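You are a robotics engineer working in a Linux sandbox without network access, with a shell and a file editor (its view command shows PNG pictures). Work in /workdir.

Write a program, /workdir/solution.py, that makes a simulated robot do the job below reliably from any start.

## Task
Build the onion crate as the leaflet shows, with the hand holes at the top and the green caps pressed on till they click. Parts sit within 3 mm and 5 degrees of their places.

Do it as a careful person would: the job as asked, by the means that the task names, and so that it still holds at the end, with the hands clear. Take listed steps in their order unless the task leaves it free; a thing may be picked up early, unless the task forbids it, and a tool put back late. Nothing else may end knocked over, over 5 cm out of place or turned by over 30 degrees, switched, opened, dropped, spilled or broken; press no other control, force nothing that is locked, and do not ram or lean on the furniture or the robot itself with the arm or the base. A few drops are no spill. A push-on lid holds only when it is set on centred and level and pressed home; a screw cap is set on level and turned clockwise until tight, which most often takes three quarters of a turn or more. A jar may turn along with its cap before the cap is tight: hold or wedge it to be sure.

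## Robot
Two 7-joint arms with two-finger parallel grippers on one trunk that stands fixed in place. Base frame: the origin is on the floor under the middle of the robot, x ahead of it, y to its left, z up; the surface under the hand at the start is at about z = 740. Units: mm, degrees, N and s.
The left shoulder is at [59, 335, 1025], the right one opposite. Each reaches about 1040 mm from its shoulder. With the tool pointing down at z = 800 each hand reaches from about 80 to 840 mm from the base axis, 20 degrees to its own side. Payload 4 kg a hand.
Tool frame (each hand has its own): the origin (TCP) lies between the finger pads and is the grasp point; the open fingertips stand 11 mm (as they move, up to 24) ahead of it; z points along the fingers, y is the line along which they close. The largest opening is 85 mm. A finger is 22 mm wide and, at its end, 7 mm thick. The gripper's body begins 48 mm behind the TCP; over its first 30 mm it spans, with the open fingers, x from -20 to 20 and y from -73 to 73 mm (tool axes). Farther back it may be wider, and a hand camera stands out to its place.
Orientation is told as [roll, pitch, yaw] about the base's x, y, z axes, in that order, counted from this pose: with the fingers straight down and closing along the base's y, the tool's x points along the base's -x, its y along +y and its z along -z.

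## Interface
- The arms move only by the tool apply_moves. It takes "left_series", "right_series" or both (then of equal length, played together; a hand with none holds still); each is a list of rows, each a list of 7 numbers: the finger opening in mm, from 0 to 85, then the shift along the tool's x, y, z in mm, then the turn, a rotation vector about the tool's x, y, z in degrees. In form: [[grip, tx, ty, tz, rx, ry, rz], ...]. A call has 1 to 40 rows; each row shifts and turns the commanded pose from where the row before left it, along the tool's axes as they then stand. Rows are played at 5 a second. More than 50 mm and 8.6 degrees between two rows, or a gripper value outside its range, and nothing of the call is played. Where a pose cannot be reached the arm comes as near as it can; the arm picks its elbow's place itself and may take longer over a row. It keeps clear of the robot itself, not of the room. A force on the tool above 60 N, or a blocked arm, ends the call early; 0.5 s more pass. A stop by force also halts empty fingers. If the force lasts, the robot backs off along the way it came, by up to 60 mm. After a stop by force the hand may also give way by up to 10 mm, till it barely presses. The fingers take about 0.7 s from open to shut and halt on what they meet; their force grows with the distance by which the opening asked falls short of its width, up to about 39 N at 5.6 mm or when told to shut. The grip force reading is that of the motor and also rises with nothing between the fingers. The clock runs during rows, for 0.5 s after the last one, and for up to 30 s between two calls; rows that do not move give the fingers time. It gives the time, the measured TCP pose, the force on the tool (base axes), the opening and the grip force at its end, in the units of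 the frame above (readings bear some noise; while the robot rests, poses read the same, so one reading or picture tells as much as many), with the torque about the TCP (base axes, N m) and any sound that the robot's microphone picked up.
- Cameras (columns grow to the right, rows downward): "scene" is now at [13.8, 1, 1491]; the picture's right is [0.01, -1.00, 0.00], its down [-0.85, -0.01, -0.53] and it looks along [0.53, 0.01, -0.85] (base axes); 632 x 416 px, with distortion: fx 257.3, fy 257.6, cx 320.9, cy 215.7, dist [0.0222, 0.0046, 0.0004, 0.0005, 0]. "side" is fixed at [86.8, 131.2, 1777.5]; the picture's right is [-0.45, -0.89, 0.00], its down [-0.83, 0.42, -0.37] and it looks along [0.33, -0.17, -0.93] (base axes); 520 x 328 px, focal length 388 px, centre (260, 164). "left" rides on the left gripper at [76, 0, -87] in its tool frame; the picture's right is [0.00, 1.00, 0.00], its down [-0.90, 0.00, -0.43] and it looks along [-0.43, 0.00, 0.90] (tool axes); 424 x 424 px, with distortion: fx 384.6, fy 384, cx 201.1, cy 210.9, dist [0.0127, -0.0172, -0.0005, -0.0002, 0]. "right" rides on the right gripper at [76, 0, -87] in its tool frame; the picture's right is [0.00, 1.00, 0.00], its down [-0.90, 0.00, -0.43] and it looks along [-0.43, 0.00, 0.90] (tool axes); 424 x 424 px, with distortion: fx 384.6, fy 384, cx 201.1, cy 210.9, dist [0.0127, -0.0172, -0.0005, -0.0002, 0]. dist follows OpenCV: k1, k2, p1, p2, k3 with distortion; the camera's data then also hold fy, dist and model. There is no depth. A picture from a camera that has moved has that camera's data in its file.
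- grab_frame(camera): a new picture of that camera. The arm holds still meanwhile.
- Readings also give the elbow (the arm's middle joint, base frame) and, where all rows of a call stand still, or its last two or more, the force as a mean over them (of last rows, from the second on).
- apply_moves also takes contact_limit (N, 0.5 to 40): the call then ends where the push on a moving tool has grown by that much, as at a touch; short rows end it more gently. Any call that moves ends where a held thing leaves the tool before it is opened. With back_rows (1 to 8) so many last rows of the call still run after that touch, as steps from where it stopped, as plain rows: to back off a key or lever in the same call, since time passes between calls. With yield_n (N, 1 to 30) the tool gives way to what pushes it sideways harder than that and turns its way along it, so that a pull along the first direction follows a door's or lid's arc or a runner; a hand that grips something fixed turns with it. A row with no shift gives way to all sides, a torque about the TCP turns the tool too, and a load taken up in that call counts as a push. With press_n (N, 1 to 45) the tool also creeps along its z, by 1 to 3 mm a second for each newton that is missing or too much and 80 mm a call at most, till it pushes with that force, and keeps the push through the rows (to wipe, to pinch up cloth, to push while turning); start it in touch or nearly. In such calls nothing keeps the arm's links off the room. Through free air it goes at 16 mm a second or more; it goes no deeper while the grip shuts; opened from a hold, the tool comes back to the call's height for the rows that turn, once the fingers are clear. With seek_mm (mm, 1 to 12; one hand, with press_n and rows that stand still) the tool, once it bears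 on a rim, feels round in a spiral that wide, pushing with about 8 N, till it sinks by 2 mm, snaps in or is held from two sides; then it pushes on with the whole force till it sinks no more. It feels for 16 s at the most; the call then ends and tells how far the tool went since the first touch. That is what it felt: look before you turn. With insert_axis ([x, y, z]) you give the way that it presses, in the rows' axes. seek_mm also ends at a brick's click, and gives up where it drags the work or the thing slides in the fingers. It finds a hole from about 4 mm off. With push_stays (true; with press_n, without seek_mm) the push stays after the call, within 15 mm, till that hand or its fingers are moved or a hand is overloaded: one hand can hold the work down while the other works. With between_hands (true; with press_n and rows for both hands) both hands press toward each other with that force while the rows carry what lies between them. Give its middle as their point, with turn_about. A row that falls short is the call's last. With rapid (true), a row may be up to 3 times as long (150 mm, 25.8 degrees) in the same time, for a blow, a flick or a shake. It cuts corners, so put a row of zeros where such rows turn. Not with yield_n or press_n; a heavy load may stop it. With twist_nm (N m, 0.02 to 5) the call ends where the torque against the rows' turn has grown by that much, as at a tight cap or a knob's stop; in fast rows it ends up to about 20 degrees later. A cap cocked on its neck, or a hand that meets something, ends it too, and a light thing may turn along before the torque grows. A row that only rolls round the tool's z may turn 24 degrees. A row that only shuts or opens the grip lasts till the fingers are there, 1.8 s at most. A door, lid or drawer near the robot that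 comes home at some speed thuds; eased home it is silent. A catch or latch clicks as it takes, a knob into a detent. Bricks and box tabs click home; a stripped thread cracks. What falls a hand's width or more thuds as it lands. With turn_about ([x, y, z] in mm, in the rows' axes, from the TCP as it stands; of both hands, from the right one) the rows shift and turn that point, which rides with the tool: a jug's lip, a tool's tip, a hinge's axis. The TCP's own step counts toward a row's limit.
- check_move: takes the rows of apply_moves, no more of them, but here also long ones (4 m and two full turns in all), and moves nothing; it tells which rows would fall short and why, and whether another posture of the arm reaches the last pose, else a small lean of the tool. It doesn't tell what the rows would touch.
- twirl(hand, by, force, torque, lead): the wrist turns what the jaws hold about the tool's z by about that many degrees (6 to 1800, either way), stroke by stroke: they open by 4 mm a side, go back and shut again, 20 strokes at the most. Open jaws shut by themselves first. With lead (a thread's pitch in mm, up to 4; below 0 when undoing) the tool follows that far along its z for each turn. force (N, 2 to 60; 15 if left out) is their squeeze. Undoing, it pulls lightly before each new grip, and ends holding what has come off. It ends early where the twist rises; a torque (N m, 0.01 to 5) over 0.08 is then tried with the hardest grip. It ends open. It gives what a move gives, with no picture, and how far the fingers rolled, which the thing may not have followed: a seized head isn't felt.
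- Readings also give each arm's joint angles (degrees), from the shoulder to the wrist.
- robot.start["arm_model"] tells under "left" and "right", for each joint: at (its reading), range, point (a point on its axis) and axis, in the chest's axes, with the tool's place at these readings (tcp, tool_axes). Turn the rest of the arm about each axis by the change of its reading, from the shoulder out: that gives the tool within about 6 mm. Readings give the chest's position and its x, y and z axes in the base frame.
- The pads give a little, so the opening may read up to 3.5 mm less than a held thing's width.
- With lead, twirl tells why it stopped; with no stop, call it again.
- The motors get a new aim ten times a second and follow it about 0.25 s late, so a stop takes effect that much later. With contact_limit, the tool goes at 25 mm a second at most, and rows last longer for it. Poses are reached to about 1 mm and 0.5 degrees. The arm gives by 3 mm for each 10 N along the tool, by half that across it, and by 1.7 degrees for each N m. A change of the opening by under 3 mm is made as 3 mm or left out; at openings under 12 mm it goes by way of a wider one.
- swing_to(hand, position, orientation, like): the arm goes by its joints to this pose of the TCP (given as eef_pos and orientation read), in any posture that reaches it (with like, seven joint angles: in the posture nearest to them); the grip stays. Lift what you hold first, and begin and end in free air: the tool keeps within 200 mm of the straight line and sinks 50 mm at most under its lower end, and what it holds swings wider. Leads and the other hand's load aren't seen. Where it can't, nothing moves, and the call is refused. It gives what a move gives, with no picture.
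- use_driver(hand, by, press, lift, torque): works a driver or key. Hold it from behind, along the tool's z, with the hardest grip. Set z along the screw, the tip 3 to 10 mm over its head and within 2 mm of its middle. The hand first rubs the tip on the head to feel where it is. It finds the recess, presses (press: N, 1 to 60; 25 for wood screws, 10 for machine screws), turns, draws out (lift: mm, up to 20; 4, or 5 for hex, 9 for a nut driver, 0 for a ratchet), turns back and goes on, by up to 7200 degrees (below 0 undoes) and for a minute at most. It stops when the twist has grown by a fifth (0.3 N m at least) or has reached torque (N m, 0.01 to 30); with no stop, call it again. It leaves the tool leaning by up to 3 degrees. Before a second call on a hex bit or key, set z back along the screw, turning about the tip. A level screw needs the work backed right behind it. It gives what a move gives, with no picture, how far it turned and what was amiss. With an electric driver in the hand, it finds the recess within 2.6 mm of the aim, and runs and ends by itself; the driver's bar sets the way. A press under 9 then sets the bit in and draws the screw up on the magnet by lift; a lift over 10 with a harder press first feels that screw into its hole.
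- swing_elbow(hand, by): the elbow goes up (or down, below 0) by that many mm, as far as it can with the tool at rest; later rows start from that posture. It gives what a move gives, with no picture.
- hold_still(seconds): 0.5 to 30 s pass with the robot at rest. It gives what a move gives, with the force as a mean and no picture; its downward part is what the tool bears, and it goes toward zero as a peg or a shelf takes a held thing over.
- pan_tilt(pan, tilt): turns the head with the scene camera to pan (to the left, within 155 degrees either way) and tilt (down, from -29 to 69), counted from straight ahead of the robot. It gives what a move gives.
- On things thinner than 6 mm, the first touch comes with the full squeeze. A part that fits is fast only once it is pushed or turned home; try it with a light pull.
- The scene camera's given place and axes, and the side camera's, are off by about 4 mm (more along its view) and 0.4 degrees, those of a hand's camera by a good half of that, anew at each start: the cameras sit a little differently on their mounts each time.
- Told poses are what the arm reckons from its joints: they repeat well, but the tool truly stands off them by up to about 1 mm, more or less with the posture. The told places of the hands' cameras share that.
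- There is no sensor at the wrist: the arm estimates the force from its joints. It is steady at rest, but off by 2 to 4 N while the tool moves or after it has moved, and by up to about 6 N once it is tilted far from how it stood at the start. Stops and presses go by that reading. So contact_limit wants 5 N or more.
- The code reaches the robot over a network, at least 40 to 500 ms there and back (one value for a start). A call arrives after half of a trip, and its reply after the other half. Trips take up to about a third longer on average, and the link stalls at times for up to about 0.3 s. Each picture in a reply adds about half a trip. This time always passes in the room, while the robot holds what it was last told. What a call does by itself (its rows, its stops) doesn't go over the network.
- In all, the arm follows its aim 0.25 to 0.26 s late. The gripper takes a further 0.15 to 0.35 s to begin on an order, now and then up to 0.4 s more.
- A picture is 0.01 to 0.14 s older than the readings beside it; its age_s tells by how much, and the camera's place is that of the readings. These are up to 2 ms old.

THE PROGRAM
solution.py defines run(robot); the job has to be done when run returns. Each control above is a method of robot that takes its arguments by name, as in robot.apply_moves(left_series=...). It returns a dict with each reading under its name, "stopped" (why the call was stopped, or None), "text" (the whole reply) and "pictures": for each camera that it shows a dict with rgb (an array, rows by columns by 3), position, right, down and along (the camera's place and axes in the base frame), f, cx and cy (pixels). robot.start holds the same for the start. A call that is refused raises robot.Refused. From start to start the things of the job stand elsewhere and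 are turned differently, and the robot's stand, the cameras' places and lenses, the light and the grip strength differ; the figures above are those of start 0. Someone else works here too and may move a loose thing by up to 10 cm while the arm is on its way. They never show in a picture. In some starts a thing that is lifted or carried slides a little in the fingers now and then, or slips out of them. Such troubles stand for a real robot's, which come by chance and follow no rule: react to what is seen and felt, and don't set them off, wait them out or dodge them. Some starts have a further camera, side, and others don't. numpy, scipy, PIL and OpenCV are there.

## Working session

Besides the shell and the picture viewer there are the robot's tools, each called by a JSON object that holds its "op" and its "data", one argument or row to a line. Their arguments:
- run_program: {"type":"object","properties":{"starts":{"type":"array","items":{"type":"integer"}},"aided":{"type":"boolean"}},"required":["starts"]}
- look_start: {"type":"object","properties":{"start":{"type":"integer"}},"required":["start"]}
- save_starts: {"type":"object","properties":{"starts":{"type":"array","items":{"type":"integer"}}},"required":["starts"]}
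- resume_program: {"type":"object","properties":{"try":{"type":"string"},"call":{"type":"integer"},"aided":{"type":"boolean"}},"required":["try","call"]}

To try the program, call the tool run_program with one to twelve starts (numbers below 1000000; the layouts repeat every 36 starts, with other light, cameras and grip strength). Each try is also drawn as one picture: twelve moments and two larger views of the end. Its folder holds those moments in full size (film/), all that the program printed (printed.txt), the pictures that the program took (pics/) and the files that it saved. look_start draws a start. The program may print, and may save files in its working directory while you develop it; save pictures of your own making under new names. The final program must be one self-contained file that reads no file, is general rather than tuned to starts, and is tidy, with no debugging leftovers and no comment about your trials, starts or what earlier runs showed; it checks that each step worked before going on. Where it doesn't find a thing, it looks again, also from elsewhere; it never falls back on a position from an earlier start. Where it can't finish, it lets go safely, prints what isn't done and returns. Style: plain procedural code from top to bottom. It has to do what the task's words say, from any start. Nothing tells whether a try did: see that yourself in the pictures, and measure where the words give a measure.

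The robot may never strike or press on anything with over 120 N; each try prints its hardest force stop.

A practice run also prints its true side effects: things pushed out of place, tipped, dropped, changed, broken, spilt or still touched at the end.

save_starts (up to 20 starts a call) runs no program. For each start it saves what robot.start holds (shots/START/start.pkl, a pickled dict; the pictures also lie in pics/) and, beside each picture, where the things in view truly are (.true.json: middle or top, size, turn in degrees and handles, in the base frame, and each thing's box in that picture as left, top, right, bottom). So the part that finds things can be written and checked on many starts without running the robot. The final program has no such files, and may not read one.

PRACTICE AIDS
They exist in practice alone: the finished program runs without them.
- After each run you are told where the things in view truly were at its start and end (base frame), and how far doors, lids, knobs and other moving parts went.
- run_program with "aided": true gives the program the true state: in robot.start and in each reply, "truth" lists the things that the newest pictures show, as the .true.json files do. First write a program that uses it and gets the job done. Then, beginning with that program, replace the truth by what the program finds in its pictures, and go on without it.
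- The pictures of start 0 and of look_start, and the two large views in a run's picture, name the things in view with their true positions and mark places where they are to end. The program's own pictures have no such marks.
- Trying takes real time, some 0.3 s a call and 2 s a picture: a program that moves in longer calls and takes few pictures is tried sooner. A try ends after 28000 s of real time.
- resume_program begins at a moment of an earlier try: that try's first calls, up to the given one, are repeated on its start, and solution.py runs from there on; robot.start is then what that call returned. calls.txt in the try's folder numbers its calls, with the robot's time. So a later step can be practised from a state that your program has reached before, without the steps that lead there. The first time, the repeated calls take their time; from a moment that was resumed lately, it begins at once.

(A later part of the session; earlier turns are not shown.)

```bash
cd /workdir && cat src/c_find.py
```

```text
# ---------------------------------------------------------------- finding things by colour

def colour_maps(view):
    """How much each pixel looks like wood, the pale table, a dark mat or a green cap."""
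    if "colours" not in view:
        height, width = view["image"].shape[:2]
        pixels = np.stack(np.meshgrid(np.arange(0, width, 6), np.arange(0, height, 6)), -1).reshape(-1, 2)
        places = at_height(view, pixels, TABLE)
        ahead = (places[:, 0] > 150) & (places[:, 0] < 900) & (np.abs(places[:, 1]) < 600)
        colours = lookup(view["image"], pixels[ahead] if ahead.sum() > 200 else pixels)
        white = np.median(colours[colours[:, 2] >= np.percentile(colours[:, 2], 75)], axis=0)
        red, green, blue = np.moveaxis(view["image"] / white, 2, 0)
        wood = np.clip(((red - blue) / (red + blue + 0.1) - 0.05) / 0.08, 0, 1)
        bright = np.clip(((red + green + blue) / 3 - 0.5) / 0.2, 0, 1)
        view["colours"] = {"wood": wood, "pale": (1 - wood) * bright, "dark": (1 - wood) * (1 - bright),
                           "green": (green - np.maximum(red, blue)) / (green + 0.08)}
    return view["colours"]


def ring(box, margin, spacing=30.0):
    """Points round the top of a box, that far outside its edge."""
    x0, x1, y0, y1, _, z = box
    outline = rectangle((x0 + x1) / 2, (y0 + y1) / 2, (x1 - x0) / 2 + margin, (y1 - y0) / 2 + margin, z)
    return along_edges(outline, spacing, 5.0)[0]


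def colour_marks(kind):
    """Points in a thing's frame, and the colour that is to be seen at them."""
    box = SHAPES[kind]["boxes"][0]
    if kind == "leaflet":
        pictures = [(9, 79, -152, -49, 0), (25, 72, 66, 140, 0)]
        upright = LEAFLET_LEAN @ frame(turn=(0, -90, 0))
        return [(colour, apply(upright, np.vstack([ring((*p[:4], 0, 0), margin, 15.0) for p in pictures])))
                for colour, margin in (("wood", -9), ("pale", 18))]
    if kind == "board":
        return [("wood", np.vstack([ring(box, -7), ring(box, -50)])), ("pale", ring(box, 14))]
    wood = [apply(pose, SHAPES[name]["middle"] + along) for name, pose in LAID_OUT[kind]
            for along in np.outer((-0.7, 0, 0.7), np.eye(3)[2 if name == "post" else 0])
            * np.ptp(SHAPES[name]["wire"], axis=0) / 2]
    return [("dark", ring(box, -7)), ("pale", ring(box, 12)), ("wood", np.array(wood))]


def find_by_colour(view, kind, z, low, high):
    """The level pose, between two corners (x, y, yaw), at which a thing's colours match best."""
    maps, marks = colour_maps(view), colour_marks(kind)
    for step in (np.array([14.0, 14.0, 9.0]), np.array([3.0, 3.0, 1.5])):
        xs, ys, yaws = (np.arange(a, b + s / 2, s) for a, b, s in zip(low, high, step))
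        places = np.array([(x, y, z) for x in xs for y in ys], np.float32)
        blurred = {colour: cv2.GaussianBlur(maps[colour], (0, 0), step[0] / 9) for colour, _ in marks}
        scores = np.array([np.mean([lookup(blurred[colour], project(view, places[:, None] + apply(
            level(0, 0, 0, yaw), points))).mean(1) for colour, points in marks], axis=0) for yaw in yaws])
        turn, place = np.nonzero(scores >= scores.max() - (0.02 if step[0] < 5 else 0))
        best = np.c_[places[place, :2], yaws[turn]].mean(0)
        low, high = best - 1.3 * step, best + 1.3 * step
    return level(best[0], best[1], z, best[2]), scores.max()


def greenness(view):
    return np.clip(colour_maps(view)["green"] / 0.12, 0, 1).astype(np.float32)


def green_spots(view):
    """About where the caps lie that a picture shows."""
    grid = np.moveaxis(np.mgrid[120:950:2.5, -700:700:2.5, MAT + 11:MAT + 12][..., 0], 0, -1)
    pixels = project(view, grid)
    green = cv2.GaussianBlur(lookup(greenness(view), pixels) * in_picture(view, pixels, 1), (0, 0), 2.6)
    spots = []
    for spot in grid[(green > 0.42) & (green == cv2.dilate(green, np.ones((11, 11))))]:
        x, y, _ = apply(inv(job["leaflet"]["pose"]), spot)
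        if (x < 0 or abs(y) > 330) and all(norm(spot - other) > 15 for other in spots):
            spots.append(spot)
    return spots


def greenest_point(views, near, others):
    """The middle of a cap about this point, at any height, that isn't one of the others; or None."""
    grid = np.mgrid[-70:71:2.5, -70:71:2.5, TABLE + 11.5:TABLE + 150:2.5].reshape(3, -1).T + near * (1, 1, 0)
    for other in others:
        grid = grid[norm(grid - other, axis=1) > 20]
    score = np.zeros(len(grid))
    for view in views:
        radius = 12 * view["lens"][0, 0] / norm(near - view["pose"][:3, 3])
        pixels = project(view, grid)
        green = greenness(view)
        for other in others:
            size = 14 * view["lens"][0, 0] / norm(other - view["pose"][:3, 3])
            cv2.circle(green, np.clip(project(view, other), -999, 999).astype(int), int(size), 0, -1)
        score += lookup(cv2.GaussianBlur(green, (0, 0), 0.55 * radius), pixels) * in_picture(view, pixels)
    best = np.argmax(score - norm(grid - near, axis=1) / 120)
    log("   green", grid[best] - near, score[best])  #DEV
    return grid[best] if score[best] > 1.1 else None


def cap_pose(middle, axis):
    """The pose of a cap with this middle and axis; its y axis is level."""
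    pose = level(*middle, np.degrees(np.arctan2(axis[1], axis[0]))) @ frame(turn=(0, angle_between(axis, UP), 0))
    return pose @ frame(-SHAPES["cap"]["middle"])


def cap_axis(views, middle):
    """Which way a cap's top points: away from its dark hole, or up if no picture shows the hole."""
    count = np.arange(900) + 0.5
    z, angle = 1 - count / 450, count * np.pi * (3 - np.sqrt(5))
    ways = np.c_[np.sqrt(1 - z * z) * np.cos(angle), np.sqrt(1 - z * z) * np.sin(angle), z]
    u = unit(np.cross(ways, UP))
    spokes = np.stack([np.cos(a) * u + np.sin(a) * np.cross(ways, u) for a in np.arange(10) * np.pi / 5], 1)
    mouths = middle + 11.5 * ways[:, None]
    score = np.zeros(len(ways))
    for view in views:
        sight = unit(view["pose"][:3, 3] - middle)
        inside, round_it = (project(view, mouths + radius * spokes) for radius in (2.0, 6.3))
        hole, face = (lookup(view["image"][..., 1], pixels) for pixels in (inside, round_it))
        darkness = np.clip(1 - hole.mean(1) / (np.sort(face, axis=1)[:, 2] + 0.01), 0, 1)
        in_sight = (ways @ sight > 0.3) & unhidden(view, mouths[:, 0]) & (lookup(greenness(view), round_it).mean(1) > 0.7)
        score += darkness ** 2 * in_sight
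    log("   hole", np.sqrt(score.max()), ways[score.argmax()])  #DEV
    return -unit((score[:, None] * ways)[score > 0.8 * score.max()].sum(0)) if score.max() > 0.3 ** 2 else UP
```

```bash
cd /workdir && cat src/d_move.py
```

```text
# ---------------------------------------------------------------- moving

OTHER = {"left": "right", "right": "left"}
SIDE = {"left": 1, "right": -1}
SAFE_HEIGHT = TABLE + 168
HOME_JOINTS = {"left": [-13, 31, -50, 81, 24, 79, 90], "right": [2, 21, -38, 83, 13, 80, 90]}

job = {}


class Setback(Exception):
    """A step has not worked and must be started afresh."""


def tool_pose(position, yaw=0.0, lean=(0, 0)):
    """A tool pose that points down, leant about its level axes and then turned by yaw."""
    pose = level(*position, yaw) @ frame(turn=(*lean, 0))
    pose[:3, :3] = pose[:3, :3] @ FINGERS_DOWN
    return pose


def yaw_and_lean(pose):
    x, y, z, w = Rotation.from_matrix(pose[:3, :3] @ FINGERS_DOWN).as_quat()
    yaw = np.degrees(2 * np.arctan2(z, w))
    rest = level(0, 0, 0, -yaw)[:3, :3] @ pose[:3, :3] @ FINGERS_DOWN
    return yaw, Rotation.from_matrix(rest).as_rotvec(degrees=True)[:2]


def measured(hand):
    pose = frame(job["now"][hand + "_eef_pos"])
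    pose[:3, :3] = Rotation.from_euler("xyz", job["now"][hand + "_orientation"], degrees=True).as_matrix() @ FINGERS_DOWN
    return pose


def opening(hand):
    return job["now"][hand + "_finger_gap"]


def posture(hand, pose):
    """The arm's wrist and elbow for a tool pose, its last joint's angle, and how near its limits it is."""
    shoulder = job[hand]["shoulder"]
    wrist = pose[:3, 3] - 310 * pose[:3, 2]
    span = norm(wrist - shoulder)
    way = (wrist - shoulder) / span
    along = min((421 ** 2 - 314 ** 2 + span ** 2) / (2 * span), 421)
    outward = unit(np.array([-way[1], way[0], 0]))
    raised = UP / norm(way[:2]) - way * way[2] / norm(way[:2])
    elbow = shoulder + along * way + np.sqrt(421 ** 2 - along ** 2) * (0.97 * raised + 0.24 * SIDE[hand] * outward)
    forearm = unit(wrist - elbow) @ pose[:3, :3]
    pitch, roll = np.degrees(np.arccos(forearm[2])), np.degrees(np.arctan2(forearm[1], forearm[0]))
    over = np.array([(span - 680) / 45, (280 - span) / 33, (pitch - 98) / 16, (35 - pitch) / 20, (abs(roll) - 135) / 25])
    return {"wrist": wrist, "elbow": elbow, "roll": roll, "strain": max(over.max(), 0)}


def arms_apart(hand, pose, other_pose):
    """About how much room there is between the two arms with their tools at these poses."""
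    arms = []
    for name, tool in ((hand, pose), (OTHER[hand], other_pose)):
        arm = posture(name, tool)
        arms.append(np.vstack([apply(tool, [(0, 0, -20), (55, 0, -100), (0, 0, -90), (10, 0, -200)]),
                               np.linspace(arm["wrist"], arm["elbow"], 5)]))
    return norm(arms[0][:, None] - arms[1], axis=2).min() - 130


def load_points(kind, in_hand):
    """The corners of a held part in the tool frame, with room for it to slide a little."""
    return apply(in_hand, box_corners(SHAPES[kind]["bounds"])) + (0, 0, 12)


def underside(hand):
    """Points in the tool frame that tell how low the hand and what it holds reach."""
    points = box_corners(hand_boxes(opening(hand)))
    part = job[hand]["holds"]
    if part is None:
        return points
    return np.vstack([points, load_points(part["kind"], job[hand]["in hand"])])


def raised(pose, points):
    """The pose, lifted as far as needed to keep these points above everything on the table."""
    return shifted(pose, UP * max(SAFE_HEIGHT - apply(pose, points)[:, 2].min(), 0))


def over_the_top(hand, start, goal, points):
    """Poses from start to goal at a safe height, turning the way round that the wrist allows."""
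    a, b = raised(start, points), raised(goal, points)
    (yaw_a, lean_a), (yaw_b, lean_b) = yaw_and_lean(a), yaw_and_lean(b)
    short = wrap(yaw_b - yaw_a)
    paths = []
    for turn in (short, short - np.copysign(360, short)):
        count = int(max(norm(b[:3, 3] - a[:3, 3]) / 45, np.hypot(turn, norm(lean_b - lean_a)) / 8)) + 1
        paths.append([raised(tool_pose(a[:3, 3] + t * (b[:3, 3] - a[:3, 3]), yaw_a + t * turn,
                                       lean_a + t * (lean_b - lean_a)), points) for t in np.linspace(0, 1, count + 1)])
    jumps = [np.abs(np.diff([posture(hand, pose)["roll"] for pose in path])).max() > 180 for path in paths]
    return paths[int(jumps[0] and not jumps[1])]


def rows_through(start, poses, grip, stride=48.0, turn=8.4):
    """Rows that lead from a pose through the given ones in straight lines."""
    rows = []
    for pose in poses:
        step = step_of(inv(start) @ pose)
        count = int(np.ceil(max(norm(step[:3]) / stride, norm(step[3:]) / turn) - 1e-3))
        for k in range(count):
            shift = frame(turn=-step[3:] * k / count)[:3, :3] @ step[:3] / count
            rows.append([float(v) for v in (grip, *shift, *step[3:] / count)])
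        start = pose if count else start
    return rows


def can_reach(hand, poses):
    """Whether the arm can pass through these poses from where it is."""
    rows = rows_through(job[hand]["aim"], poses, job[hand]["grip"], 1000, 90)
    reply = job["robot"].check_move(**{hand + "_series": rows}) if rows else {}
    if reply.get(hand + " hand would fall short"): log("   check", hand, len(rows), reply.get(hand + " hand would fall short")[:110])  #DEV
    return not reply.get(hand + " hand would fall short")


def is_astray(hand, distance, angle):
    off = step_of(inv(job[hand]["aim"]) @ measured(hand))
    return norm(off[:3]) > distance or norm(off[3:]) > angle


def is_holding(hand):
    return abs(opening(hand) - job[hand]["width"] + 0.5) < 3


def move(hand, poses, stride=48.0, rest=0, **options):
    """Move through poses and then rest for some rows. Returns whether the hand got there."""
    state = job[hand]
    rows = rows_through(state["aim"], poses, state["grip"], stride) + [[float(state["grip"])] + [0.0] * 6] * rest
    for first in range(0, len(rows), 40):
        trail = list(itertools.accumulate(np.array(rows[first:first + 40])[:, 1:], stepped, initial=state["aim"]))
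        reply = job["now"] = job["robot"].apply_moves(**{hand + "_series": rows[first:first + 40]}, **options)
        job["heard"] += str(reply.get("heard", ""))
        note_reply(hand)  #DEV
        arrived = not reply["stopped"] and not any("out of reach" in key for key in reply)
        touched = options and reply["stopped"] and "measured" not in reply["stopped"]
        state["aim"] = trail[-1] if arrived else point_on_line(trail, measured(hand)) if touched else measured(hand)
        if not options and is_astray(hand, 5, 2):
            job["now"] = job["robot"].hold_still(seconds=0.8)
            if is_astray(hand, 5, 2):
                log("   resync", hand, step_of(inv(state["aim"]) @ measured(hand)))  #DEV
                state["aim"], arrived = measured(hand), arrived and not is_astray(hand, 14, 5)
        if state["holds"] is not None and not is_holding(hand):
            raise Setback(f"the {state['holds']['kind']} slipped from the fingers")
        if not arrived:
            return False
    return True


def point_on_line(trail, pose):
    """The pose on the line of a straight trail that is nearest to the given one."""
    nearest = min(trail, key=lambda other: norm((other - pose)[:3, 3]))
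    way = unit((trail[-1] - trail[0])[:3, 3])
    return shifted(nearest, way * (way @ (pose - nearest)[:3, 3]))


def set_grip(hand, grip):
    job[hand]["grip"] = grip
    return move(hand, [], rest=4)


def move_by(hand, shift, **options):
    return move(hand, [shifted(job[hand]["aim"], shift)], **options)


def rise(hand):
    """Straight up, till the hand and what it holds are above everything on the table."""
    return move(hand, [raised(job[hand]["aim"], underside(hand))], rest=2)


def park(hand):
    """Out to the hand's own side, clear of the scene camera's view and of the other arm."""
    position, yaw = [400.0, SIDE[hand] * 520.0, TABLE + 340], SIDE[hand] * 90
    arrived = move(hand, over_the_top(hand, job[hand]["aim"], tool_pose(position, yaw), underside(hand)))
    if not arrived or np.abs(np.subtract(job["now"][hand + "_joint angles"], job[hand]["home"])).max() > 50:
        swing_home(hand)


def swing_home(hand):
    """By the joints to the place at the side, in the posture from which the wrist turns freely."""
    position, yaw = [400.0, SIDE[hand] * 520.0, TABLE + 340], SIDE[hand] * 90
    move_by(hand, UP * max(position[2] - job[hand]["aim"][2, 3], 0))
    job["now"] = job["robot"].swing_to(hand=hand, position=position, orientation=[0, 0, yaw], like=HOME_JOINTS[hand])
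    job[hand].update(aim=tool_pose(position, yaw), home=job["now"][hand + "_joint angles"])
    log("   home", hand, job["now"][hand + "_joint angles"])  #DEV


def travel(hand, goal, rest=0):
    """To a pose, over the top of everything; if the arm sticks on the way, anew from the side."""
    for last_try in (False, True):
        if move(hand, over_the_top(hand, job[hand]["aim"], goal, underside(hand)) + [goal], rest=rest):
            return True
        if not last_try:
            park(hand)
    return False


def clearance(pose, grip, things, enough=10.0):
    """How near the hand at a pose comes to the table and to these things, up to a distance that is enough."""
    boxes, back = hand_boxes(grip), inv(pose)
    corners = box_corners(boxes)
    low, high = corners.min(0) - enough, corners.max(0) + enough
    room = min(apply(pose, corners)[:, 2].min() - TABLE, enough)
    for thing in things:
        form, place = SHAPES[thing["kind"]], back @ thing["pose"]
        outline = apply(place, form["outline"])
        if room > 0 and (outline.max(0) > low).all() and (outline.min(0) < high).all():
            wire = apply(place, form["wire"])
            room = min(room, distance_to_boxes(wire[((wire > low) & (wire < high)).all(1)], boxes),
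                       distance_to_boxes((corners - place[:3, 3]) @ place[:3, :3], form["boxes"]))
    return room


def is_inside(part, things, depth):
    """Whether a part reaches deeper than this into one of these things, above the mats."""
    wire = apply(part["pose"], SHAPES[part["kind"]]["wire"])
    wire = wire[wire[:, 2] > MAT - depth]
    return any(distance_to_boxes(apply(inv(thing["pose"]), wire), SHAPES[thing["kind"]]["boxes"] + (depth, -depth) * 3) == 0
               for thing in things)


# ---------------------------------------------------------------- looking

def look(camera):
    """A new picture. A hand's picture also tells where its tool, and so what it holds, truly is."""
    reply = job["robot"].grab_frame(camera=camera)
    job["truth"] = reply.get("truth", [])  #DEV
    picture = reply["pictures"][camera]
    view = make_view(camera, picture, job[camera]["correction"] if camera in OTHER else np.eye(4), job["things"], [])
    for hand in OTHER:
        boxes = hand_boxes(opening(hand))
        if hand == camera:
            view["tool"] = view["told"] @ inv(CAMERA_ON_TOOL)
            view["hands"].append((view["tool"], boxes[:10]))
        else:
            view["hands"].append((measured(hand), boxes))
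    return view


def aimed_at(target, distance, yaw, lean):
    """The tool pose that puts the target in the middle of its camera's picture."""
    camera = tool_pose((0, 0, 0), yaw, lean) @ CAMERA_ON_TOOL
    return tool_pose(target - distance * camera[:3, 2] - camera[:3, 3], yaw, lean)


def go_to_view(hand, target, distance, misfit, others=None):
    """Bring a hand's camera to a good place to see a target from; misfit rates a line of sight."""
    others = [job[OTHER[hand]]["aim"]] if others is None else others
    points = underside(hand)
    here = posture(hand, job[hand]["aim"])["roll"]
    camera = job[hand]["aim"] @ CAMERA_ON_TOOL
    sight = target - camera[:3, 3]
    choices = []
    if angle_between(sight, camera[:3, 2]) < 11 and norm(sight) > distance - 50:
        choices.append((misfit(unit(sight)) + abs(norm(sight) - distance) / 100, job[hand]["aim"]))
    for yaw, lean_x, lean_y in itertools.product(range(0, 360, 15), (-36, -18, 0, 18, 36), (-45, -30, -15, 0, 15, 30)):
        nearest = aimed_at(target, distance, yaw, (lean_x, lean_y))
        sight = (nearest @ CAMERA_ON_TOOL)[:3, 2]
        cost = misfit(sight) + np.hypot(lean_x, lean_y) / 100
        for farther in (0, 70, 140):
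            pose = shifted(nearest, -farther * sight)
            arm = posture(hand, pose)
            if arm["strain"] < 0.8 and apply(pose, points)[:, 2].min() > SAFE_HEIGHT - 2:
                effort = 2 * arm["strain"] ** 2 + abs(arm["roll"] - here) / 400 + norm((pose - job[hand]["aim"])[:3, 3]) / 1000
                choices.append((cost + farther / 100 + effort, pose))
    for last_try in (False, True):
        clear = (pose for _, pose in sorted(choices, key=lambda choice: choice[0])
                 if min(arms_apart(hand, pose, other) for other in others) > 50
                 and clearance(pose, 85, [job["leaflet"]], 31) > 30)
        for pose in itertools.islice(clear, 6):
            if can_reach(hand, thinned(over_the_top(hand, job[hand]["aim"], pose, points))):
                return travel(hand, pose, rest=2)
        if not last_try:
            park(hand)
    return False


def views_round(target, distance, slant):
    """Pictures of a place from four sides, taken by the nearer hand at this slant from straight down."""
    hand = "left" if target[1] > 0 else "right"
    park(OTHER[hand])
    job[hand]["grip"] = 85
    ahead = np.degrees(np.arctan2(*(target - job[hand]["shoulder"])[1::-1]))
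    views = []
    for side in (45, 135, 225, 315)[::1 if posture(hand, job[hand]["aim"])["roll"] < 0 else -1]:
        wanted = (level(0, 0, 0, ahead + side) @ frame(turn=(0, -slant, 0)))[:3, :3] @ -UP

        def misfit(sight):
            eye = {"pose": frame(target - distance * sight), "hands": [], "parts": crate_parts() + [job["leaflet"]]}
            off = angle_between(sight, wanted)
            return (off / 20) ** 2 + (4 if off > 60 or not unhidden(eye, target[None])[0] else 0)

        if go_to_view(hand, target, distance, misfit):
            views.append(look(hand))
            log("   view", hand, side, int(angle_between(views[-1]["pose"][:3, 2], wanted)), int(posture(hand, job[hand]["aim"])["roll"]))  #DEV
    return views


def thinned(path):
    return path[:-1:4] + path[-1:]
```

```bash
cd /workdir && cat src/e_job.py src/f_take.py
```

```text
# ---------------------------------------------------------------- getting to know the table

def resting(part, across=3.0, turn=2.0):
    """A body for a part that stands on something: it can only have shifted and turned level."""
    return body([part], frame(middle_of(part)), (across, across, 0.02, 0.15, 0.15, turn))


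def wake_up(robot):
    """Note where the arms are, and bring both into a known posture at the sides."""
    start = robot.start
    job.clear()
    job.update(robot=robot, now=start, things=[], lost=[], heard="")
    chest = from_axes(start["chest position"], start["chest axes"])
    for hand in OTHER:
        job[hand] = {"aim": measured(hand), "grip": 85, "holds": None, "correction": np.eye(4),
                     "shoulder": apply(chest, start["arm_model"][hand]["point"][1])}
    for hand in OTHER:
        swing_home(hand)


def survey(pan, tilt):
    """Find the board, the two mats with their parts, the leaflet and the caps in a scene picture."""
    job["now"] = job["robot"].pan_tilt(pan=pan, tilt=tilt)
    job.update(things=[], lost=[])
    view = look("scene")
    for kind, z, low, high in (("board", TABLE + 18, (250, -350, -90), (820, 350, 81)),
                               ("left mat", MAT, (150, 0, -27), (620, 620, 27)),
                               ("right mat", MAT, (230, -620, -27), (700, 0, 27))):
        pose, score = find_by_colour(view, kind, z, low, high)
        log(kind, step_of(pose), score)  #DEV
        if score < 0.6:
            raise Setback(f"the {kind} was not found")
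        job[kind] = new_part(kind, pose)
        job[kind]["parts"] = [new_part(name, pose @ place) for name, place in LAID_OUT.get(kind, [])]
        job["things"] += [job[kind]] + job[kind]["parts"]
    x, y = job["board"]["pose"][:2, 3]
    pose, _ = find_by_colour(view, "leaflet", TABLE, (x + 60, y - 250, -27), (x + 350, y + 250, 27))
    job["leaflet"] = new_part("leaflet", pose @ LEAFLET_LEAN)
    job["things"].append(job["leaflet"])
    note_caps(view)


def loose(kind):
    return [thing for thing in job["things"] if thing["kind"] == kind and not thing.get("placed")]


def crate_parts():
    return [job["board"]] + [thing for thing in job["things"] if thing.get("placed")]


def forget(part):
    job["things"][:] = others_than(part)


def others_than(part):
    return [thing for thing in job["things"] if thing is not part]


def lose(part):
    """A loose part is no longer where it was thought to be."""
    if part["kind"] == "cap":
        part["seen"] = False
    elif not part.get("placed") and not is_among(part, job["lost"]):
        forget(part)
        job["lost"].append(part)


def note_caps(view):
    """Add the caps that a picture shows and that aren't known yet."""
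    for spot in green_spots(view):
        known = [middle_of(cap) for cap in job["things"] if cap["kind"] == "cap"]
        if all(norm(np.cross(middle - spot, unit(spot - view["pose"][:3, 3]))) > 20 for middle in known):
            job["things"].append(new_part("cap", cap_pose(spot, UP)))


def calibrate(hand):
    """Look at the hand's own mat from several sides, to place its parts and the camera on its mount."""
    park(OTHER[hand])
    mat = job[hand + " mat"]
    target = np.mean([middle_of(part) for part in mat["parts"]], axis=0)
    together = body([mat] + mat["parts"], frame(target), (15, 15, 0, 0, 0, 3))
    mount = body([], None, (2.5, 2.5, 3.5, 0.3, 0.3, 0.3))
    for roll, aside in ((120, 0), (85, 50), (20, -60), (-50, 60), (-125, -50)):
        poses = [aimed_at(target, 310, yaw, (0, 0)) @ frame((0, aside, 0)) for yaw in range(0, 360, 5)]
        pose = min(poses, key=lambda p: abs(posture(hand, p)["roll"] + SIDE[hand] * roll))
        if posture(hand, pose)["strain"] > 1 or not travel(hand, raised(pose, underside(hand)), rest=3):
            continue
        view = look(hand)
        mount["members"].append(view), mount["start"].append(view["told"])
        move_body(mount, mount["step"])
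        if len(mount["members"]) == 1:
            search([view], together, (22, 22, 0, 0, 0, 3), 5.0)
            search([view], together, (4, 4, 0, 0, 0, 1), 2.0)
        fit(mount["members"], [together, mount], reaches=(7, 5, 3.5, 2.5))
        log(hand, roll, job["now"][hand + "_joint angles"], mount["step"], together["step"], np.array([p["found"] for p in mat["parts"]]))  #DEV
    if len(mount["members"]) < 2 or share_found(mat["parts"]) < 0.6:
        raise Setback(f"the parts on the {hand} mat were not found")
    fit(mount["members"], [mount] + [resting(part, 1.0, 1.0) for part in mat["parts"]], reaches=(3.5, 2.5, 2.5))
    job[hand]["correction"] = frame(mount["step"][:3], mount["step"][3:])
    for part in mat["parts"]:
        part["home"] = part["pose"]
    log(hand, mount["step"], np.array([p["found"] for p in mat["parts"]]))  #DEV
    keep("cal_" + hand, mount["members"])  #DEV


def inspect_cap(cap):
    """Look at a cap from all round, to see where it lies and which way up. It is forgotten if it is gone."""
    views = views_round(middle_of(cap), 300, 42)
    others = [middle_of(thing) for thing in others_than(cap) if thing["kind"] == "cap"]
    middle = greenest_point(views, middle_of(cap), others)
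    keep("cap", views)  #DEV
    if middle is None:
        return forget(cap)
    cap.update(pose=cap_pose(middle, UP), seen=True)
    locate(views, [cap], frame(middle), (2, 2, 1.5, 0, 0, 0), (6, 6, 6, 0, 0, 0), 0.85)
    middle = middle_of(cap)
    axis = cap_axis(views, middle)
    if axis[2] < 0.99:
        cap["pose"] = cap_pose(middle, axis)
        fit(views, [body([cap], frame(middle), (1, 1, 1, 5, 5, 5))], reaches=(2.5, 2.5))
        axis = cap["pose"][:3, 2]
        cap["pose"] = cap_pose(middle_of(cap), axis if axis[2] > -0.98 else -UP)
    log("cap", middle_of(cap), "tilt", angle_between(cap["pose"][:3, 2], UP), cap["pose"][:3, 2], cap["found"])  #DEV


# ---------------------------------------------------------------- choosing a grasp

def grip(axes, width, gap, points, depth, lifts):
    """A way to hold a part: the axes along which the fingers may close, the part's width there, the
    opening that goes round it, the points that they may grip as (cost, x, z), how far the fingertips
    go past such a point, and by how much the grip may be shallower where there is no room."""
    return {"axes": axes, "width": width, "gap": gap, "points": points, "depth": depth, "lifts": lifts}


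def either_side(z, *alongs):
    return [((x / 45) ** 2, x, z) for x in sorted({sign * along for along in alongs for sign in (1, -1)})]


GRIPS = {
    "post": [grip([X, Y], 24, 42, [(0, 0, 82), (1.5, 0, 55), (2, 0, 25)], 19.5, (0, 6, 12, 18))],
    "end board": [grip([Y], 7, 26, either_side(78, 0, 12, 24, 36, 46), 20, (0, 8, 16, 24)),
                  grip([Z], 66, 73, either_side(33, 0, 8), 2.2, (0, 1, 2)),
                  grip([Z], 16, 23, either_side(94, 0, 8), 2.2, (0, 1, 2))],
    "slat": [grip([Y], 7, 18, either_side(16, 0, 15, 30, 50), 12, (0, 4, 8, 12)),
             grip([Z], 27, 37, either_side(17, 0, 25, 52), 2.2, (0, 1, 2))],
    "rail": [grip([Y], 26, 34, either_side(5, 0, 20, 50, 75), 9, (0, 2, 4, 6, 8)),
             grip([Z], 10, 24, either_side(5, 0, 40, 75), 11, (0, 4, 8))],
    "cap": [grip([level(0, 0, 0, a)[:3, 0] for a in range(0, 180, 30)], 24, 36, [(0, 0, 11.5)], 8, (0, 2, 4, 6)),
            grip([Z, unit(Y + Z), unit(Y - Z)], 25, 38, [(2, 0, 11.5)], 8, (0, 2, 4, 6))],
}
USUAL_HAND = {"post": "right", "end board": "right", "slat": "left", "rail": "left", "cap": "right"}


def between_fingers(y):
    """The way up that passes between fingers which close along y."""
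    return unit(UP - y * y[2])


def grasps_of(part):
    """Tool poses for gripping a part as it lies, each with a cost for leaning and being off its middle.
    A leaning finger's corner goes no deeper than an upright finger's tip."""
    for how in GRIPS[part["kind"]]:
        for axis, sign in itertools.product(how["axes"], (1, -1)):
            y = sign * part["pose"][:3, :3] @ axis
            up = between_fingers(y)
            leans = range(-60, 61, 5 if part["kind"] == "cap" and part["pose"][2, 2] < 0.9 else 10)
            for lean, (cost, x, z) in itertools.product(leans if abs(y[2]) < 0.6 else (), how["points"]):
                corner = how["depth"] * np.cos(np.radians(lean)) + 11 * np.sin(np.radians(abs(lean)))
                point = apply(part["pose"], (x, 0, z)) + up * max(corner - max(how["depth"], 10 * (how["depth"] > 5)), 0)
                tool = from_axes(point, [np.cross(up, y), y, -up]) @ frame(turn=(0, lean, 0))
                yield cost + (lean / 30) ** 2 + 10 * abs(y[2]), how, tool @ frame(Z * (how["depth"] - fingertip(how["width"])))


def reach_strain(hand, pose, points):
    return max(posture(hand, tool)["strain"] for tool in (pose, raised(pose, points)))


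def ways_to_carry(hand, parts, goals, count=6):
    """The best ways to take one of these parts to a goal, within reach and touching nothing.

    goals(part, grasp) lists where a part may go when it is held so, as (cost, pose).
    """
    choices = []
    for part in parts:
        for cost, how, pick in grasps_of(part):
            grasp = inv(part["pose"]) @ pick
            points = np.vstack([box_corners(hand_boxes(how["gap"])), load_points(part["kind"], inv(grasp))])
            strain = reach_strain(hand, pick, points)
            for extra, goal in goals(part, grasp) if strain < 1 else ():
                put = goal @ grasp
                put_strain = reach_strain(hand, put, points) if put[2, 2] < -0.3 else 1
                if put_strain < 1:
                    choices.append({"cost": cost + extra + 2 * (strain ** 2 + put_strain ** 2), "part": part,
                                    "how": how, "pick": pick, "goal": goal, "points": points})
    ways = []
    for way in sorted(choices, key=lambda way: way["cost"])[:600]:
        if len(ways) >= count and way["cost"] > ways[count - 1]["cost"]:
            break
        if find_room(way):
            ways = sorted(ways + [way], key=lambda way: way["cost"])
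    return ways[:count]


def find_room(way):
    """Settle on the deepest grip at which the hand touches nothing, neither taking nor putting."""
    part, how = way["part"], way["how"]
    for lift in how["lifts"]:
        pick = shifted(way["pick"], lift * between_fingers(way["pick"][:3, 1]))
        grasp = inv(part["pose"]) @ pick
        room = min(clearance(pose @ grasp, gap, others_than(part))
                   for pose in (part["pose"], way["goal"]) for gap in (how["gap"], how["width"]))
        if min(room, clearance(pick, how["gap"], [part])) > 1.2:
            way.update(pick=pick, grasp=grasp, cost=way["cost"] + max(0.5 - room / 10, 0) + lift / 30)
            way["room"] = round(float(room), 1), lift  #DEV
            return True
    return False


# ---------------------------------------------------------------- taking a part, and letting it go

def steer(hand, tool, wanted, gain=1.0):
    """The pose to ask for, so that the tool, now truly at one pose, comes to the wanted one."""
    return stepped(tool, gain * step_of(inv(tool) @ wanted)) @ inv(tool) @ job[hand]["aim"]


def backed_off(tool, distance):
    return shifted(tool, distance * between_fingers(tool[:3, 1]))


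def hover_over(hand, way):
    """Open the hand high over a part; the other hand makes way if need be."""
    hover = raised(backed_off(way["pick"], 50), box_corners(hand_boxes(60)))
    if arms_apart(hand, hover, job[OTHER[hand]]["aim"]) < 80:
        park(OTHER[hand])
    job[hand]["grip"] = 60
    return travel(hand, hover)


def can_carry(hand, way):
    put = way["goal"] @ way["grasp"]
    return can_reach(hand, [way["pick"]] + thinned(over_the_top(hand, way["pick"], put, way["points"])) + [put])


def confirm_place(hand, part, span):
    """See that a part lies where it is thought to, and place it exactly. Returns the tool's true pose."""
    view = look(hand)
    turn = 0 if part["kind"] == "cap" else 1
    before = part["pose"]  #DEV
    found = locate([view], [part], frame(middle_of(part)), (2, 2, 0.02, 0.1, 0.1, turn),
                   (span, span, 0, 0, 0, 5 * turn), 0.8)
    log("take", part["kind"], step_of(inv(before) @ part["pose"]), "found", found, int(part["shown"]), "lag", step_of(inv(job[hand]["aim"]) @ view["tool"])[:3], truth_near(part["kind"], middle_of(part)))  #DEV
    keep("take_" + part["kind"], [view])  #DEV
    if found < (0.35 if part["kind"] == "cap" else 0.55):
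        lose(part)
        raise Setback(f"the {part['kind']} is not where it was")
    return view["tool"]


def grip_part(hand, way):
    """Look at a part from just above it, then go round it and shut the fingers."""
    part, how = way["part"], way["how"]
    job[hand].update(grip=min(how["gap"] + 14, 85), gap=how["gap"], width=how["width"])
    if not move(hand, [backed_off(way["pick"], 45)], rest=3):
        raise Setback(f"the hand did not get to the {part['kind']}")
    tool = confirm_place(hand, part, 8)
    pick = steer(hand, tool, part["pose"] @ way["grasp"])
    job[hand]["grip"] = how["gap"]
    move(hand, [backed_off(pick, 42)], rest=3)
    arrived = move(hand, [pick], contact_limit=10)
    if not arrived and norm((job[hand]["aim"] - pick)[:3, 3]) < 4:
        arrived = move(hand, [backed_off(job[hand]["aim"], 1)])
    if arrived:
        set_grip(hand, 0)
    log("gripped", arrived, opening(hand), job["now"][hand + "_ft_force"])  #DEV
    if not arrived or not is_holding(hand):
        let_go(hand)
        lose(part)
        raise Setback(f"the fingers did not close on the {part['kind']}")


def take(hand, way):
    """Grip a part and lift it out of its place."""
    grip_part(hand, way)
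    job[hand].update({"holds": way["part"], "in hand": inv(way["grasp"]), "origin": way["part"]["pose"]})
    move_by(hand, UP * 24, stride=8)


def push_down(hand, distance, force):
    """Move down till the push has grown by this force, and tell how far the tool truly went."""
    before = measured(hand)
    arrived = move_by(hand, -UP * distance, stride=5 if force < 10 else 2, rest=1, contact_limit=force)
    log("  push", distance, force, "-" if arrived else "stopped", measured(hand)[:3, 3] - before[:3, 3], job["now"][hand + "_ft_force"])  #DEV
    return before[2, 3] - measured(hand)[2, 3]


def let_go(hand):
    """Open the fingers a little, and go straight up."""
    job[hand]["holds"] = None
    set_grip(hand, job[hand]["gap"])
    move(hand, [backed_off(job[hand]["aim"], 42)], stride=14)
    job[hand]["grip"] = 60
    rise(hand)


def put_back(hand):
    """Set what is left in the fingers down where it came from; it has to be looked for again."""
    part = job[hand]["holds"]
    part["pose"] = measured(hand) @ job[hand]["in hand"]
    if opening(hand) > 2.5:
        job[hand]["width"] = opening(hand)
        travel(hand, raised(job[hand]["origin"] @ inv(job[hand]["in hand"]), underside(hand)), rest=2)
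        part["pose"] = job[hand]["origin"]
        push_down(hand, (job[hand]["aim"] @ job[hand]["in hand"])[2, 3] - part["pose"][2, 3] + 3, 7)
    let_go(hand)
    lose(part)
```

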